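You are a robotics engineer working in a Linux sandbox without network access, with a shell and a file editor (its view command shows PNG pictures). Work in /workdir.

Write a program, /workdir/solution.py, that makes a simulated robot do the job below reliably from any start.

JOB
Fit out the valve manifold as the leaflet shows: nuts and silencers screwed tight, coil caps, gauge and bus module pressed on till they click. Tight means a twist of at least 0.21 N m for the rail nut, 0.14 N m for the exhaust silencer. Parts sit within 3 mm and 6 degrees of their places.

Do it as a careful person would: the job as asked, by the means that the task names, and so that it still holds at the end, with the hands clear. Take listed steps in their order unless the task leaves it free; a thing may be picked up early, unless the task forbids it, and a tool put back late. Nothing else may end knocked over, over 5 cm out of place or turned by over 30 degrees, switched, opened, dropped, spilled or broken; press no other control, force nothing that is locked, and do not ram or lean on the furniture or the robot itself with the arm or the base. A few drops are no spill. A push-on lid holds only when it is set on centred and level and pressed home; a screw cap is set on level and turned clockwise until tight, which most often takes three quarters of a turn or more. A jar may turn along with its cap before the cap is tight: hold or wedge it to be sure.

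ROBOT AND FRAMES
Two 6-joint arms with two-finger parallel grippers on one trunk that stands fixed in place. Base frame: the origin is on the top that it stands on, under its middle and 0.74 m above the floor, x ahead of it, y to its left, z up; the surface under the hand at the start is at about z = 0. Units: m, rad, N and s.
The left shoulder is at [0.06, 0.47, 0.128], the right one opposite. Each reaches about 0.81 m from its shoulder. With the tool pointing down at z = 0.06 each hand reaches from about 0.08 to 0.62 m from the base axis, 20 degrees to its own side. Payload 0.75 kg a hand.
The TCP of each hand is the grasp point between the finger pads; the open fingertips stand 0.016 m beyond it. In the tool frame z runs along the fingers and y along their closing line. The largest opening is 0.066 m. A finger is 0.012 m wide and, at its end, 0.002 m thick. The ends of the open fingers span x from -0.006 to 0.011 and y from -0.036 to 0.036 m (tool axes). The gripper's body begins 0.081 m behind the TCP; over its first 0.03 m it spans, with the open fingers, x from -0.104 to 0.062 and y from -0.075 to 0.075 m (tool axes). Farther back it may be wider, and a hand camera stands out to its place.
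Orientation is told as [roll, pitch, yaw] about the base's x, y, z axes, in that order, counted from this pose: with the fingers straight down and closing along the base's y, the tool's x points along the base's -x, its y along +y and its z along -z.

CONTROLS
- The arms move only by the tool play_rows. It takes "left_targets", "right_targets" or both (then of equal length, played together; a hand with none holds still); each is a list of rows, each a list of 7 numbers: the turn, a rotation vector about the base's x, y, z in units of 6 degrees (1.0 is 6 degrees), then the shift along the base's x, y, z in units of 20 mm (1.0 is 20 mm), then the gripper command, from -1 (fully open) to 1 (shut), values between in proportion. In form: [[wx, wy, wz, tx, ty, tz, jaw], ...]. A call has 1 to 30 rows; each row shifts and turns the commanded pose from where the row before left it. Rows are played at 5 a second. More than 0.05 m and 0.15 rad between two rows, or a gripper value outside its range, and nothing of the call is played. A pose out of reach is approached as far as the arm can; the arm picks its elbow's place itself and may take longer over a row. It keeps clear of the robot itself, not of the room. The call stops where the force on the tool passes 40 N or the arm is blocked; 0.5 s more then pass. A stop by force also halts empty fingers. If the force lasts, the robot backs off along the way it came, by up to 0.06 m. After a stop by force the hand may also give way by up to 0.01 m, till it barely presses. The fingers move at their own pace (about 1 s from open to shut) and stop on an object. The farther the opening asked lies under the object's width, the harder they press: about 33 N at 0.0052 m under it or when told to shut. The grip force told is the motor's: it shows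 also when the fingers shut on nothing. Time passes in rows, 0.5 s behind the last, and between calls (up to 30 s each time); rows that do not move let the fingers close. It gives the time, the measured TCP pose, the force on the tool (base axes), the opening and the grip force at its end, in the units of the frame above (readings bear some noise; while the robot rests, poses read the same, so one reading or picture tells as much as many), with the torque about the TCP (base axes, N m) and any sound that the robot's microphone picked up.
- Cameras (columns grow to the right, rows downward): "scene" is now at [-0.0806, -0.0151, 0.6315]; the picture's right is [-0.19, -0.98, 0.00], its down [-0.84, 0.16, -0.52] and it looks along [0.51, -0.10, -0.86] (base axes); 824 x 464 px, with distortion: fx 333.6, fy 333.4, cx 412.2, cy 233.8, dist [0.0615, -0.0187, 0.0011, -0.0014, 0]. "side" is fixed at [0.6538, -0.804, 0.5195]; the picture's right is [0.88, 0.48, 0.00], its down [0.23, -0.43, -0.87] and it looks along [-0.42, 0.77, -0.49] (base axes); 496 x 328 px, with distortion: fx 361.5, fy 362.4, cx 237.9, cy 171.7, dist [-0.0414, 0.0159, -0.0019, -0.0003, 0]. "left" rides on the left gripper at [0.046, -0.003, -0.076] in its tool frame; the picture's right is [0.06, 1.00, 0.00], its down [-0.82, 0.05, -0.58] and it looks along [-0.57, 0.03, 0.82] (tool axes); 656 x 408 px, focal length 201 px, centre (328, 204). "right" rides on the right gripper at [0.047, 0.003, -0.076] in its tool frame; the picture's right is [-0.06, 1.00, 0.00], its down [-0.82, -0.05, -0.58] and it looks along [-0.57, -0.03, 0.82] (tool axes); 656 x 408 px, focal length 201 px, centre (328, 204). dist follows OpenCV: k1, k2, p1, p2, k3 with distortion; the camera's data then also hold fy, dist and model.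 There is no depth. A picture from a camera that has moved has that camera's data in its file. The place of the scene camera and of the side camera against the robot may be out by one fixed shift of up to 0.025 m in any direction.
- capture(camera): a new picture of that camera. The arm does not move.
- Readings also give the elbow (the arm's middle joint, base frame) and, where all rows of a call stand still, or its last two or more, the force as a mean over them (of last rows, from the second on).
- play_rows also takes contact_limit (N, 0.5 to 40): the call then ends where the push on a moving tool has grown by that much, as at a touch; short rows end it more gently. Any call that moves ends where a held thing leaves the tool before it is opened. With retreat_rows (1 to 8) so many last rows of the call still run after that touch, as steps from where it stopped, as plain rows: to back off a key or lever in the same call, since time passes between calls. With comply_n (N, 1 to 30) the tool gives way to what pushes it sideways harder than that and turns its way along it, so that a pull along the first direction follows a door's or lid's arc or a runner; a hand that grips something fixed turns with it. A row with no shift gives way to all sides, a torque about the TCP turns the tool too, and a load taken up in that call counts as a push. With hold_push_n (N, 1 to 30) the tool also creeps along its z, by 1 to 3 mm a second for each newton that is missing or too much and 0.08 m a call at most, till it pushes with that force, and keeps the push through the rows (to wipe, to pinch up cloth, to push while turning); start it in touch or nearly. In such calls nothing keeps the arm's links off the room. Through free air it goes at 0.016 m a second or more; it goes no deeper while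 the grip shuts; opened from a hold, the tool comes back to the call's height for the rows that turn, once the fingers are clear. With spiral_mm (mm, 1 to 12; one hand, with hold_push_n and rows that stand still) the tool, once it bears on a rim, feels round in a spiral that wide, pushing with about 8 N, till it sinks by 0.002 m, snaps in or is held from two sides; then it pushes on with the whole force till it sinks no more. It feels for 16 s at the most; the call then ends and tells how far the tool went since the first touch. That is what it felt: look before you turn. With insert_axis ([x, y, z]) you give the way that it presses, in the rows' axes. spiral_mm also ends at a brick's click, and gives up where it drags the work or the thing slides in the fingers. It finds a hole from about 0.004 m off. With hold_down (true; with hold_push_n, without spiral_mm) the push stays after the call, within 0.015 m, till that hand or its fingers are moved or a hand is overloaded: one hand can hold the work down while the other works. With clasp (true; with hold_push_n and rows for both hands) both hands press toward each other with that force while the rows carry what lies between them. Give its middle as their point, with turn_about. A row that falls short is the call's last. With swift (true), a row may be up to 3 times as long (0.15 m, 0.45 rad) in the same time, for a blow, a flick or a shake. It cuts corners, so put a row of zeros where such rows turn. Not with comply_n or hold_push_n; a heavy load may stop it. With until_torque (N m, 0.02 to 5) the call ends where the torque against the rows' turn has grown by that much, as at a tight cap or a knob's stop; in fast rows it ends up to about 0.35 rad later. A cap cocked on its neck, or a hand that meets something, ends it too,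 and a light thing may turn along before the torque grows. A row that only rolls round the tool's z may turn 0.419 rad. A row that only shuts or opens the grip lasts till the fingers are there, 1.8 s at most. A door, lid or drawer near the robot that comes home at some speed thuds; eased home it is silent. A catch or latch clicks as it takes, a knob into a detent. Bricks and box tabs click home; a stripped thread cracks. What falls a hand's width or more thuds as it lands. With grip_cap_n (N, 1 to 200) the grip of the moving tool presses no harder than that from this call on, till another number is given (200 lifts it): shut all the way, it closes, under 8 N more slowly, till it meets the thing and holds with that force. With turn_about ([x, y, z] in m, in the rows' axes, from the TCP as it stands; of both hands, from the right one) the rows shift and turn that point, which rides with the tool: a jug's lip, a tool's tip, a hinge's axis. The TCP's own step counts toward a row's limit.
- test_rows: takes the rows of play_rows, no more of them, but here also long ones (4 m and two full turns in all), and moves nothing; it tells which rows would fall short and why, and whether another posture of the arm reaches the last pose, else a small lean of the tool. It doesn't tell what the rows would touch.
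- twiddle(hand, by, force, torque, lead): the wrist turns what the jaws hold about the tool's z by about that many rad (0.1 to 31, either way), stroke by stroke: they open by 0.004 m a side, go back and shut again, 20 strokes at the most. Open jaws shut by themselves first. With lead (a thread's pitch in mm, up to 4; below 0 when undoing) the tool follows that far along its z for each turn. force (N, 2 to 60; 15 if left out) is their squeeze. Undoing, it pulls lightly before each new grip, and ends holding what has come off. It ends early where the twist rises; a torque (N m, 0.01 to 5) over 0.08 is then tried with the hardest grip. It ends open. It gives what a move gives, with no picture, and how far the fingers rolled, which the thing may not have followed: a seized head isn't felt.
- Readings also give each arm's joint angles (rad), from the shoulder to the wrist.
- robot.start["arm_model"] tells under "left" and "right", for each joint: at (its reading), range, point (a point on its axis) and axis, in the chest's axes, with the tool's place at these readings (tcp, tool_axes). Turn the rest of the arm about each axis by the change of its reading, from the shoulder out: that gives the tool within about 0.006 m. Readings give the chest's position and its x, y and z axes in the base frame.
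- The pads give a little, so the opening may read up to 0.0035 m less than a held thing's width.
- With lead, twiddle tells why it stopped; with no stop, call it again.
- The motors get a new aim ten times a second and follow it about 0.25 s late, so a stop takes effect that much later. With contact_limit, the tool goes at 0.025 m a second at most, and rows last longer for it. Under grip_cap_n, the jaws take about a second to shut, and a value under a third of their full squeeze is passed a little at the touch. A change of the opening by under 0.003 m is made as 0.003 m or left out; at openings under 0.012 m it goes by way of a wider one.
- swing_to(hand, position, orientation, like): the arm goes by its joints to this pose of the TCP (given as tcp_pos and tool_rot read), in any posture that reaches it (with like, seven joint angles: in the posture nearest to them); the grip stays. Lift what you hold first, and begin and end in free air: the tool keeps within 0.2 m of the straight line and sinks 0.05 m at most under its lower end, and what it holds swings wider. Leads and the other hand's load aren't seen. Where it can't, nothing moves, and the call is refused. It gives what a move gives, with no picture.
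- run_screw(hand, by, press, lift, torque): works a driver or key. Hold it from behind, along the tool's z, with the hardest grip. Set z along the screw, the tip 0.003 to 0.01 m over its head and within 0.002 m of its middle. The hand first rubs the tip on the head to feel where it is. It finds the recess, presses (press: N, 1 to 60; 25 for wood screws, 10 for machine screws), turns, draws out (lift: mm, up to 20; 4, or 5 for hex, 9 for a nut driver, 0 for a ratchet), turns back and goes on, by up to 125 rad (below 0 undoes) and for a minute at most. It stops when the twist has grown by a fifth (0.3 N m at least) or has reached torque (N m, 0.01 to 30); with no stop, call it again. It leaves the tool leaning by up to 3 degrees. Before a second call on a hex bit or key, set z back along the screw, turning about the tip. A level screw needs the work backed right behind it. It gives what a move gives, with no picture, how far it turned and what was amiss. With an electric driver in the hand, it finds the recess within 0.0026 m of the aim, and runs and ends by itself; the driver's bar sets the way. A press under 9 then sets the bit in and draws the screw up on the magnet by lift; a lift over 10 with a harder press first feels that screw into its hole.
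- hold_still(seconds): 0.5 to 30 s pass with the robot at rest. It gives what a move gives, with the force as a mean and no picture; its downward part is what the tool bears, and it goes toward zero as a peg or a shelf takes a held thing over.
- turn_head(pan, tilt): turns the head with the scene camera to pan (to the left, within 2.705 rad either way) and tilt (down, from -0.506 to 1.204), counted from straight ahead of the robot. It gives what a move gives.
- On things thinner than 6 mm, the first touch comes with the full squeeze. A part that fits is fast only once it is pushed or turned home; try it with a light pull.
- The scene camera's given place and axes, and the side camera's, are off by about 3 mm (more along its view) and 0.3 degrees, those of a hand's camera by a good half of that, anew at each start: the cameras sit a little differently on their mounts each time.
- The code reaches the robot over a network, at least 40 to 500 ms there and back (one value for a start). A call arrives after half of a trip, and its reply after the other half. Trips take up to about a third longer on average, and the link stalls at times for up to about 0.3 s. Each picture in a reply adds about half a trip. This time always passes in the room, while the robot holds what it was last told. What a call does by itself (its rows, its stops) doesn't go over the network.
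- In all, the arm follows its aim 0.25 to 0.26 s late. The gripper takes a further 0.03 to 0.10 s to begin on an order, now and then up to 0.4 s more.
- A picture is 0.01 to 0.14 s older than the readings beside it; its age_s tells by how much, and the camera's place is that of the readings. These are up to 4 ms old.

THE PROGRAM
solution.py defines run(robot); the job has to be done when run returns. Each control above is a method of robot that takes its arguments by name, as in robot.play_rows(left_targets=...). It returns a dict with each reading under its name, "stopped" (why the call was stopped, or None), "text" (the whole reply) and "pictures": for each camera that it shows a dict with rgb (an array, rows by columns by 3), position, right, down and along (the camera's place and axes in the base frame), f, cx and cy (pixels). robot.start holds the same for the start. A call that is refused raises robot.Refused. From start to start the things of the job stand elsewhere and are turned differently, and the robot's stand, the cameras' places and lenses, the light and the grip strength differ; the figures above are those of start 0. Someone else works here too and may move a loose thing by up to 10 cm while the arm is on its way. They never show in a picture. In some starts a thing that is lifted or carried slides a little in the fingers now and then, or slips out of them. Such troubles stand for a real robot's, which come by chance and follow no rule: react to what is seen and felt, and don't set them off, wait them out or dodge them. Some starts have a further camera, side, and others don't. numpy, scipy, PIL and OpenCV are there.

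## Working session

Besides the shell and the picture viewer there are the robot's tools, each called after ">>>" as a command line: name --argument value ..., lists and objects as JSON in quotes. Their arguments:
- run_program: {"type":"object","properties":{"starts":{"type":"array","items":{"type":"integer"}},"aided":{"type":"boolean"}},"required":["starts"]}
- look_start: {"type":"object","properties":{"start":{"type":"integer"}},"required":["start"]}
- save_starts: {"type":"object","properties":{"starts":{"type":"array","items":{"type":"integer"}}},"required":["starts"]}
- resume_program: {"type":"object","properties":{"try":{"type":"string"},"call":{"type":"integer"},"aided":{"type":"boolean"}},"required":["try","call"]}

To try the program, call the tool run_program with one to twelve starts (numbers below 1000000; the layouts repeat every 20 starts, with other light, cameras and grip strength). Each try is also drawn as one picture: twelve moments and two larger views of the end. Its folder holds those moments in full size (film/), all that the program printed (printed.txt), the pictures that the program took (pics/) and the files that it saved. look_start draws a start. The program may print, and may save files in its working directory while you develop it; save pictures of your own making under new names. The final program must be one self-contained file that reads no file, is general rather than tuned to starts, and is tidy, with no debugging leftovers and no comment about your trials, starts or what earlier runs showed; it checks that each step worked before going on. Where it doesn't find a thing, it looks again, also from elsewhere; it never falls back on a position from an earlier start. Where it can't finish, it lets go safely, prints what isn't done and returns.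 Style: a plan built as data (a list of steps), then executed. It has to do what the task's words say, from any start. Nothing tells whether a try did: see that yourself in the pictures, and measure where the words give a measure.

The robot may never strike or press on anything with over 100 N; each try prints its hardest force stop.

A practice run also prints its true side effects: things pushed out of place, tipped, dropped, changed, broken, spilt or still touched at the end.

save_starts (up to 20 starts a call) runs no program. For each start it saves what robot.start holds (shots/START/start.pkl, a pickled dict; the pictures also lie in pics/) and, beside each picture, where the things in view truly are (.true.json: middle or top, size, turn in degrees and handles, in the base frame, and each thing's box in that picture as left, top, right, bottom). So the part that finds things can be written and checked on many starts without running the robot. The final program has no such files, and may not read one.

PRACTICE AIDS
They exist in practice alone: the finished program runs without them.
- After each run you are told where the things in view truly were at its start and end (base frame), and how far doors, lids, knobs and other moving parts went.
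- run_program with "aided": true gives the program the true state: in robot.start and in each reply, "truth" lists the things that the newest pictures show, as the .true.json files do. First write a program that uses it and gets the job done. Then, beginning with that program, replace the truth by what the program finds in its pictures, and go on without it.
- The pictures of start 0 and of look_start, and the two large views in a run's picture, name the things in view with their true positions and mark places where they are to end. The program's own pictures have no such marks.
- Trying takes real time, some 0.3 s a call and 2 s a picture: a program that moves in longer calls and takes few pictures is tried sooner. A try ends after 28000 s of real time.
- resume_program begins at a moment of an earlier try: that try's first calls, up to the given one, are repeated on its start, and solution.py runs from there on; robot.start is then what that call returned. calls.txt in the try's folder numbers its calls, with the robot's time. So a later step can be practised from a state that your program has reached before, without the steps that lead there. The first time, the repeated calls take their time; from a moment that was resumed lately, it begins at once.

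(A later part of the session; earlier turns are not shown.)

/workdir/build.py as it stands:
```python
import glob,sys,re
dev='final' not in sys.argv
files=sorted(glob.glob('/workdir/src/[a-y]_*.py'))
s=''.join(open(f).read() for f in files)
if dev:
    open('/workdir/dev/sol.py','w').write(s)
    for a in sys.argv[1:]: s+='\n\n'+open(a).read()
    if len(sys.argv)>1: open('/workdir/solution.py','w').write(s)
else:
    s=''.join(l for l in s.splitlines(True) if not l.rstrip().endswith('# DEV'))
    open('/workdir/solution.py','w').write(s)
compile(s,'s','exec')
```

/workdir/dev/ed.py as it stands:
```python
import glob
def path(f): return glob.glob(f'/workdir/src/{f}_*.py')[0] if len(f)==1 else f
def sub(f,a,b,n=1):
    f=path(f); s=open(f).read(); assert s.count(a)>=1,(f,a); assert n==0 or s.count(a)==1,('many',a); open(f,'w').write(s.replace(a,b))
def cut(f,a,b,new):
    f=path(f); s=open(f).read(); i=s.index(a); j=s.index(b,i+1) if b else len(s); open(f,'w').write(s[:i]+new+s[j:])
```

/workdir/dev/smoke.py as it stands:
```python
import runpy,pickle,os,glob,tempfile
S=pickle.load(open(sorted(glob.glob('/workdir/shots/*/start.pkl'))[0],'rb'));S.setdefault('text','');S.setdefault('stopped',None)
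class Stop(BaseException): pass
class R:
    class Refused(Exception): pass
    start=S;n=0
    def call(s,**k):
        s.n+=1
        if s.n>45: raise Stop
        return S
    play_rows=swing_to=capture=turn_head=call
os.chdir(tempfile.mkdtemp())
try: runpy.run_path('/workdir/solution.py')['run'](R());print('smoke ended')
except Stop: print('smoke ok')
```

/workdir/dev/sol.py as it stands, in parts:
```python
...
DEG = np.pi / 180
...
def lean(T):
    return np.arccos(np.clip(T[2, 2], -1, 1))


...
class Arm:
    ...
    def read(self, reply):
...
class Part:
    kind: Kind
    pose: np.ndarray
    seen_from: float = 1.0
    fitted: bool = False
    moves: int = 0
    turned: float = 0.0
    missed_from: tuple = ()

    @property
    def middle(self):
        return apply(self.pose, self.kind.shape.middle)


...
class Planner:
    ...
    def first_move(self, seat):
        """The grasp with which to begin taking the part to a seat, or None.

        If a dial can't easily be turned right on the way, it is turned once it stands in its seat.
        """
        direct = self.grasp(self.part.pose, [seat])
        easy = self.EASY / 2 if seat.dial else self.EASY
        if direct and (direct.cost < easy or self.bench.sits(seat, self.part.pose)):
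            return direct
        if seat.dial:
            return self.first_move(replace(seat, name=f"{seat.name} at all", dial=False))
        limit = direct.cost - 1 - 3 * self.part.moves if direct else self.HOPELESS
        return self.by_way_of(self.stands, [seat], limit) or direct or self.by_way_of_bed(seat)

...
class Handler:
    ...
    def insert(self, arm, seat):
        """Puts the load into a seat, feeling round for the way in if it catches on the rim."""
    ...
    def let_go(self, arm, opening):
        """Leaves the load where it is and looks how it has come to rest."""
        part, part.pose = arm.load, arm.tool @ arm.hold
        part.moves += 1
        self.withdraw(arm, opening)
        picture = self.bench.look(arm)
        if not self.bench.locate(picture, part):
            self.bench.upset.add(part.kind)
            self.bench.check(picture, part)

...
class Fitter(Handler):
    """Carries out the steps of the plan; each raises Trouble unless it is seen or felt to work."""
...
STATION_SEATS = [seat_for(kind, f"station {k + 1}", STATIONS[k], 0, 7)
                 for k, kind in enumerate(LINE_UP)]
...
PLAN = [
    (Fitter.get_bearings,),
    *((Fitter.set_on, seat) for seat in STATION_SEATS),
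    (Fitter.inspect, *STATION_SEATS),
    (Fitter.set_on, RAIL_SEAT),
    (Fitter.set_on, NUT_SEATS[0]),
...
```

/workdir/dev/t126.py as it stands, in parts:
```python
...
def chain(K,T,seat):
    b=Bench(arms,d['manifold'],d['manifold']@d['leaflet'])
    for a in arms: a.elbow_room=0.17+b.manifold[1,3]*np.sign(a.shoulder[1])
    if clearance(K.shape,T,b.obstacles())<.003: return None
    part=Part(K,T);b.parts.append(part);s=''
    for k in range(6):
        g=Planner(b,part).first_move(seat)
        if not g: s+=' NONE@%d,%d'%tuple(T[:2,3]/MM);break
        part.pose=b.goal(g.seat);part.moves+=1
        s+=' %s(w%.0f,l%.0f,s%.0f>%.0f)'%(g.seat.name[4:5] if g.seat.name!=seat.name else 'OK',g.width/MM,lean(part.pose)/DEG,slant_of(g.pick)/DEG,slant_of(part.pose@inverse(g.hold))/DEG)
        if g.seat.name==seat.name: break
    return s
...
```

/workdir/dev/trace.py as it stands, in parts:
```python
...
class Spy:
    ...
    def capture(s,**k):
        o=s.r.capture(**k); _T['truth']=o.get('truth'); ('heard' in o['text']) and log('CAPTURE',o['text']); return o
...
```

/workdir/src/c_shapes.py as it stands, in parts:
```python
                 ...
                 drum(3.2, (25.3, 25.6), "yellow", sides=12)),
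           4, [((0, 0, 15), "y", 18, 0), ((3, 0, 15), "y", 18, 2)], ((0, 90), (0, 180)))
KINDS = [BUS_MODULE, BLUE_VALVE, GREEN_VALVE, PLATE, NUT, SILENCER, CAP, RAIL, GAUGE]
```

```bash
cd /workdir && python - <<'E'
import sys;sys.path.insert(0,'dev')
from ed import *
sub('i','''        part.moves += 1
''','''        part.times_stood += lean(part.pose) < 45 * DEG
''')
sub('h','self.part.moves','self.part.times_stood')
sub('g','    moves: int = 0','    times_stood: int = 0')
s=open('dev/t126.py').read().replace('part.moves+=1','part.moves=getattr(part,"moves",0)+1;part.times_stood=getattr(part,"times_stood",0)+(lean(part.pose)<.7)');open('dev/t126.py','w').write(s)
E
grep -n "\.moves" src/*.py; python build.py; export OMP_NUM_THREADS=1; (timeout 110 python dev/t126.py sol 5 valve plate nut > dev/o1 2>&1 & timeout 110 python dev/t126.py sol 5 module silencer cap gauge > dev/o2 2>&1; wait); cat dev/o1; echo; cat dev/o2; grep -n "" runs/040_start307/calls.txt | sed -n 40,85p | tr '\n' ';'
```

```text
blue valve () ok ok ok ok ok
blue valve (0, 90) ok ok ok ok ok
blue valve (0, -90) ok ok ok ok ok
blue valve (90, 0) ok ok ok ok ok
blue valve (-90, 0) ok ok ok ok ok
blue valve (0, 180) ok ok ok ok ok
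blanking plate () ok ok ok ok ok
blanking plate (0, 90) ok ok ok ok ok
blanking plate (0, -90) ok ok ok ok ok
blanking plate (90, 0) ok ok ok ok ok
blanking plate (-90, 0) N141 ok ok ok ok
blanking plate (0, 180) ok ok ok ok ok
rail nut () ok ok ok ok ok

bus module () ok ok ok ok ok
bus module (0, 90) N160 N188 ok ok ok
bus module (90, 0) N143 N146 ok ok ok
bus module (0, 180) ok ok ok ok ok
bus module (149.5, 0) ok ok ok N164 N146
exhaust silencer () ok ok ok ok ok
exhaust silencer (0, 92) ok ok ok ok ok
exhaust silencer (0, 180) ok ok ok ok ok
coil cap () ok ok ok ok ok
coil cap (0, 90) N163 ok ok ok ok
coil cap (0, 180) ok ok ok ok ok
gauge () ok ok ok ok ok
gauge (0, 51) ok ok ok ok ok
gauge (0, 90) ok ok ok N142 ok
gauge (0, 180) ok ok ok N141 ok
40:40 67.1 s capture;41:41 72.8 s test_rows;42:42 72.8 s test_rows;43:43 74.9 s play_rows;44:44 75.8 s swing_to;45:45 76.8 s play_rows;46:46 76.9 s capture;47:47 77.2 s test_rows;48:48 78.2 s play_rows;49:49 79.1 s play_rows;50:50 80.0 s swing_to;51:51 80.9 s play_rows;52:52 81.8 s swing_to;53:53 82.9 s play_rows;54:54 85.1 s play_rows;55:55 85.9 s swing_to;56:56 86.8 s play_rows;57:57 87.7 s swing_to;58:58 90.5 s play_rows;59:59 91.3 s swing_to;60:60 92.9 s play_rows;61:61 93.0 s capture;62:62 96.0 s play_rows;63:63 96.7 s swing_to;64:64 96.8 s capture;65:65 98.1 s test_rows;66:66 100.8 s play_rows;67:67 101.7 s swing_to;68:68 102.7 s play_rows;69:69 102.7 s capture;70:70 103.0 s test_rows;71:71 104.0 s play_rows;72:72 104.8 s play_rows;73:73 105.6 s swing_to;74:74 106.6 s play_rows;75:75 107.4 s swing_to;76:76 108.2 s swing_to;77:77 109.0 s swing_to;78:78 110.3 s play_rows;79:79 114.0 s play_rows;80:80 114.9 s swing_to;81:81 114.9 s capture;82:82 115.9 s swing_to;83:83 116.0 s capture;84:84 117.0 s swing_to;85:85 117.0 s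 capture;
```

```bash
cd /workdir && python - <<'E'
import sys;sys.path.insert(0,'dev')
from ed import *
sub('c','''           4, [((0, 0, 15), "y", 18, 0), ((3, 0, 15), "y", 18, 2)], ((0, 90), (0, 180)))''','''           4, [((0, 0, 15), "y", 18, 0), ((3, 0, 15), "y", 18, 2), ((3, 0, 12.6), "z", 25.3, 2)],
           ((0, 90), (0, 180)))''')
E
cat > dev/only_blue.py <<'E'
PLAN[1:]=[(Fitter.set_on,STATION_SEATS[k]) for k in (0,2,5)]
_run=run
def run(robot):
    pics=robot.start.setdefault('pictures',{})
    for c in ('scene','left','right'):
        if c not in pics: pics[c]=capture(robot,c)
    _run(robot)
E
python build.py dev/trace.py dev/only_blue.py && OMP_NUM_THREADS=1 python dev/smoke.py
```

```text
smoke ok
```

>>> resume_program --try "040_start307" --call 60

```text
start 307: the program ran to its end; ended at 568 s after 727 calls; force stops 0; side effects: none; picture: runs/041_start307/film.png
truly, at the start (base frame, m): blue valve middle [0.59, 0.283, 0.019], turned 12.0 degrees; green valve middle [0.252, 0.364, 0.019], turned 145.0 degrees; blue valve middle [0.251, 0.426, 0.019], turned -82.0 degrees; blanking plate middle [0.264, 0.262, 0.017], turned 140.0 degrees; green valve middle [0.446, 0.311, 0.019], turned 139.0 degrees; blue valve middle [0.091, 0.288, 0.019], turned -153.0 degrees; clamp rail middle [0.468, 0.047, 0.006], turned -96.0 degrees; coil cap middle [0.185, -0.209, 0.013], turned 57.0 degrees; coil cap middle [0.359, -0.246, 0.013], turned 138.0 degrees; coil cap middle [0.238, -0.155, 0.013], turned 39.0 degrees; coil cap middle [0.254, -0.258, 0.013], turned -60.0 degrees; coil cap middle [0.349, -0.333, 0.013], turned -13.0 degrees; rail nut middle [0.26, 0.201, 0.008], turned -69.0 degrees; rail nut middle [0.328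, 0.428, 0.008], turned 61.0 degrees; exhaust silencer middle [0.447, -0.313, 0.024], turned -77.0 degrees; exhaust silencer middle [0.238, -0.417, 0.024], turned -146.0 degrees
truly, at the end (base frame, m): blue valve middle [0.315, 0.085, 0.047], turned -90.0 degrees; green valve middle [0.251, 0.364, 0.019], turned 147.0 degrees; blue valve middle [0.315, -0.085, 0.047], turned -90.0 degrees; blanking plate middle [0.264, 0.262, 0.017], turned 140.0 degrees; green valve middle [0.446, 0.311, 0.019], turned 139.0 degrees; blue valve middle [0.315, 0.017, 0.047], turned -90.0 degrees; clamp rail middle [0.468, 0.047, 0.006], turned -96.0 degrees; coil cap middle [0.185, -0.209, 0.013], turned 57.0 degrees; coil cap middle [0.359, -0.246, 0.013], turned 138.0 degrees; coil cap middle [0.238, -0.155, 0.013], turned 39.0 degrees; coil cap middle [0.254, -0.258, 0.013], turned -60.0 degrees; coil cap middle [0.349, -0.333, 0.013], turned -13.0 degrees; rail nut middle [0.26, 0.201, 0.008], turned -69.0 degrees; rail nut middle [0.328, 0.428, 0.008], turned 61.0 degrees; exhaust silencer middle [0.447, -0.313, 0.024], turned -77.0 degrees; exhaust silencer middle [0.238, -0.417, 0.024], turned -146.0 degrees
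set on blue valve (station 6): the blue valve can't be gripped as planned
set on blue valve (station 6): the blue valve slipped out of the fingers
The manifold is fitted out.
```

```bash
cd /workdir && grep -nE "=====|choose|TROUBLE|found|pick miss|confirm|locate|check blue|lowered|detour" runs/041_start307/log.txt | sed -n '18,200p' | cut -c1-170
```

```text
67:  found gauge 0.93 [ 344.  -466.4   -0.7] lean 0
68:===== set on blue valve (station 1)
70:  check blue valve 0.79 d=0.69 [ 85.6 288.3  -0.7] moved [ 0. -0.  0.] lean 0
86:  check blue valve 0.84 d=0.94 [585.  285.2  -0.8] moved [ 0.1  0.  -0. ] lean 0
90:  check blue valve 0.86 d=0.17 [586.  286.8  -1.7] moved [ 1.   1.7 -0.9] lean 0
94:  check blue valve 0.86 d=0.17 [ 85.1 287.2  -0.9] moved [-0.5 -1.1 -0.2] lean 0
139:  check blue valve 0.93 d=0.25 [586.4 287.1  -1.8] moved [ 1.1 -0.5 -0.3] lean 1
145:  check blue valve 0.86 d=0.23 [ 84.7 289.   -1.1] moved [ 0.3  1.5 -0.5] lean 0
188:  check blue valve 0.84 d=0.21 [ 84.6 288.9  -1.8] moved [-0.3 -0.  -0.6] lean 1
197:  check blue valve 0.85 d=0.24 [586.4 286.6  -1.8] moved [ 0.9 -1.4 -0.3] lean 0
232:  check blue valve 0.89 d=0.31 [ 84.2 287.8  -1.8] moved [-0.4 -1.1 -0. ] lean 1
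233:  found blue valve 0.87 [213.2 430.8   9.8] lean 97
234:  choose left cost 1.0 station 1 [585.5 287.9  -1.5] slant 8
239:  check blue valve 0.89 d=0.14 [585.1 287.3  -1.4] moved [-0.4 -0.6  0.1] lean 0
245:  pick miss [-0.5 -0.5 -0.3] cost 0.8
273:  lowered blue valve True r[-0.   0.1  0. ] t[-0.7 -0.  -0.4] None
280:  locate blue valve 0.98 r[ 0.9  0.6 -0. ] t[-0.   0.9 -1.2] None
281:  confirm station 1 True r[ 0.8  0.7 -0. ] t[-0.7  0.9 -1.7]
282:===== set on blue valve (station 3)
283:  choose left cost 1.0 station 3 [ 84.7 288.9  -2.1] slant 9
288:  check blue valve 0.87 d=0.14 [ 84.9 288.3  -2.4] moved [ 0.2 -0.6 -0.3] lean 1
297:  pick miss [-0.2  1.3 -0.9] cost 0.9
327:  lowered blue valve True r[ 0.1 -0.2 -0.2] t[ 0.3  0.2 -0.8] None
334:  locate blue valve 0.95 r[1.  0.2 0.1] t[-0.1  0.9 -1.1] None
335:  confirm station 3 True r[ 1.1 -0.  -0.1] t[ 0.2  1.1 -1.9]
336:===== set on blue valve (station 6)
337:  choose left cost 10.6 the table [213.3 430.9   9.6] slant 23
342:  check blue valve 0.96 d=0.14 [212.5 432.6   8.6] moved [-0.8  1.7 -0.9] lean 90
344:TROUBLE the blue valve can't be gripped as planned
345:===== set on blue valve (station 6)
346:  choose left cost 10.1 the table [212.5 432.6   8.6] slant 15
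351:  check blue valve 0.93 d=0.15 [213.1 432.2   9.2] moved [ 0.6 -0.4  0.6] lean 90
361:  pick miss [-1.4  0.3 -0.2] cost 5.1
364:TROUBLE the blue valve slipped out of the fingers
365:===== set on blue valve (station 6)
378:  found blue valve 0.89 [217.8 338.1   8.1] lean 89
379:  choose left cost 8.8 the table [217.8 338.1   8.1] slant 16
383:  check blue valve 0.93 d=0.15 [218.  337.2   9.8] moved [ 0.2 -0.9  1.7] lean 93
390:  pick miss [-0.6  0.3 -0.9] cost 3.2
417:  locate blue valve 0.93 r[-0.5 -4.8  2.3] t[ 1.1 -0.9 -0.6] None
418:  choose left cost 8.7 the table [124.5 -60.7   9.3] slant 5
424:  check blue valve 0.93 d=0.15 [123.7 -60.5   8.5] moved [-0.8  0.2 -0.8] lean 91
431:  pick miss [-0.6 -0.2  0.2] cost 2.2
458:  locate blue valve 0.89 r[ 0.  -0.8  0.9] t[ 0.2 -0.3  0.1] None
459:  choose left cost 7.2 the table [159.8  94.8   8.8] slant 39
465:  check blue valve 0.91 d=0.16 [159.   95.    8.9] moved [-0.8  0.1  0.1] lean 91
473:  pick miss [-0.2  0.9 -1.5] cost 6.1
475:  detour 1 [ 0.5 -2.  -2.  -2. ]
501:  locate blue valve 0.95 r[-0.5 -0.2 -0.7] t[-0.1 -0.5 -0.6] None
502:  choose right cost 1.5 station 6 [111.  -76.   -1.2] slant 0
510:  check blue valve 0.79 d=0.14 [112.1 -75.6  -1.9] moved [ 1.1  0.4 -0.7] lean 0
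517:  pick miss [ 0.6 -0.4 -1.1] cost 0.9
547:  lowered blue valve True r[ 0.1  0.1 -0.1] t[-0.1 -0.1 -0.7] None
554:  locate blue valve 0.94 r[-0.4  0.2 -0.1] t[ 0.2 -0.1 -0.5] None
555:  confirm station 6 True r[-0.3  0.3 -0.1] t[ 0.1 -0.2 -1.2]
556:===== stand clear
```

View /workdir/runs/041_start307/film.png

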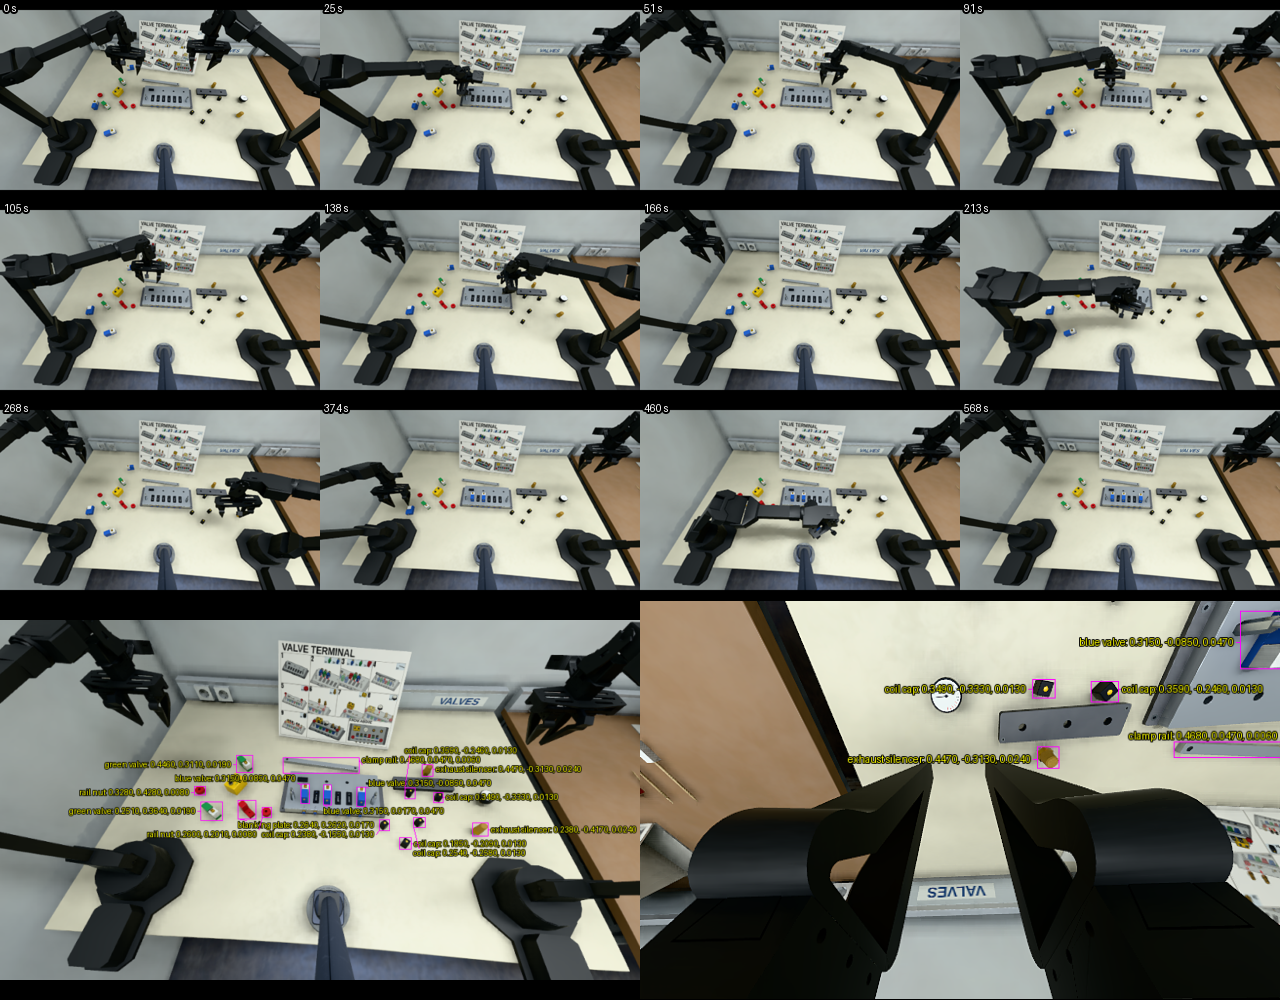

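```bash
cd /workdir && python build.py && python build.py final && OMP_NUM_THREADS=1 python dev/lint.py && OMP_NUM_THREADS=1 python dev/smoke.py && cp solution.py bak/final042.py && rm -rf bak/src042 && cp -r src bak/src042 && diff bak/final038.py solution.py; grep -nE "DEV|open\(|pickle|truth" solution.py
```

```text
unused globals []
unknown attrs ['Refused', 'capture', 'equations', 'neighbors', 'play_rows', 'simplices', 'start', 'swing_to', 'test_rows']
unused attrs []
long lines []
smoke ok
420c420
<              ((0, 0, 19), "y", 52, 0.8)]
---
>              ((0, 0, 19), "y", 52, 0.8), ((0, -11, 16.9), "z", 33.8, 1)]
428c428,429
<              1, [((0, -11, 21), "x", 20, 0), ((0, -13, 23), "y", 21.5, 0.8)], ANY_FACE)
---
>              1, [((0, -11, 21), "x", 20, 0), ((0, -13, 23), "y", 21.5, 0.8),
>                  ((0, -13, 17), "z", 34, 1)], ANY_FACE)
463c464,465
<            4, [((0, 0, 15), "y", 18, 0), ((3, 0, 15), "y", 18, 2)], ((0, 90), (0, 180)))
---
>            4, [((0, 0, 15), "y", 18, 0), ((3, 0, 15), "y", 18, 2), ((3, 0, 12.6), "z", 25.3, 2)],
>            ((0, 90), (0, 180)))
1454c1456
<     moves: int = 0
---
>     times_stood: int = 0
1744a1747
>     CLOSING = {"x": rot_z(90 * DEG), "y": np.eye(3), "z": rot_x(90 * DEG), "any": rot_z(90 * DEG)}
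1762c1765
<             R = rot_z((flip + 90 * (axis != "y")) * DEG) @ DOWNWARD @ rot_y(pitch * DEG)
---
>             R = self.CLOSING[axis] @ rot_z(flip * DEG) @ DOWNWARD @ rot_y(pitch * DEG)
1895c1898
<         limit = direct.cost - 1 - 3 * self.part.moves if direct else self.HOPELESS
---
>         limit = direct.cost - 1 - 3 * self.part.times_stood if direct else self.HOPELESS
2228c2231
<         part.moves += 1
---
>         part.times_stood += lean(part.pose) < 45 * DEG
1772:    def room_to_open(self, tool, arm, width, spares, floor=0.0):
1792:            opening, extra = self.room_to_open(tools[k], *needs)
1916:                opening, _ = self.room_to_open(tools[k], arm, width, self.DROP_SPARES)
```

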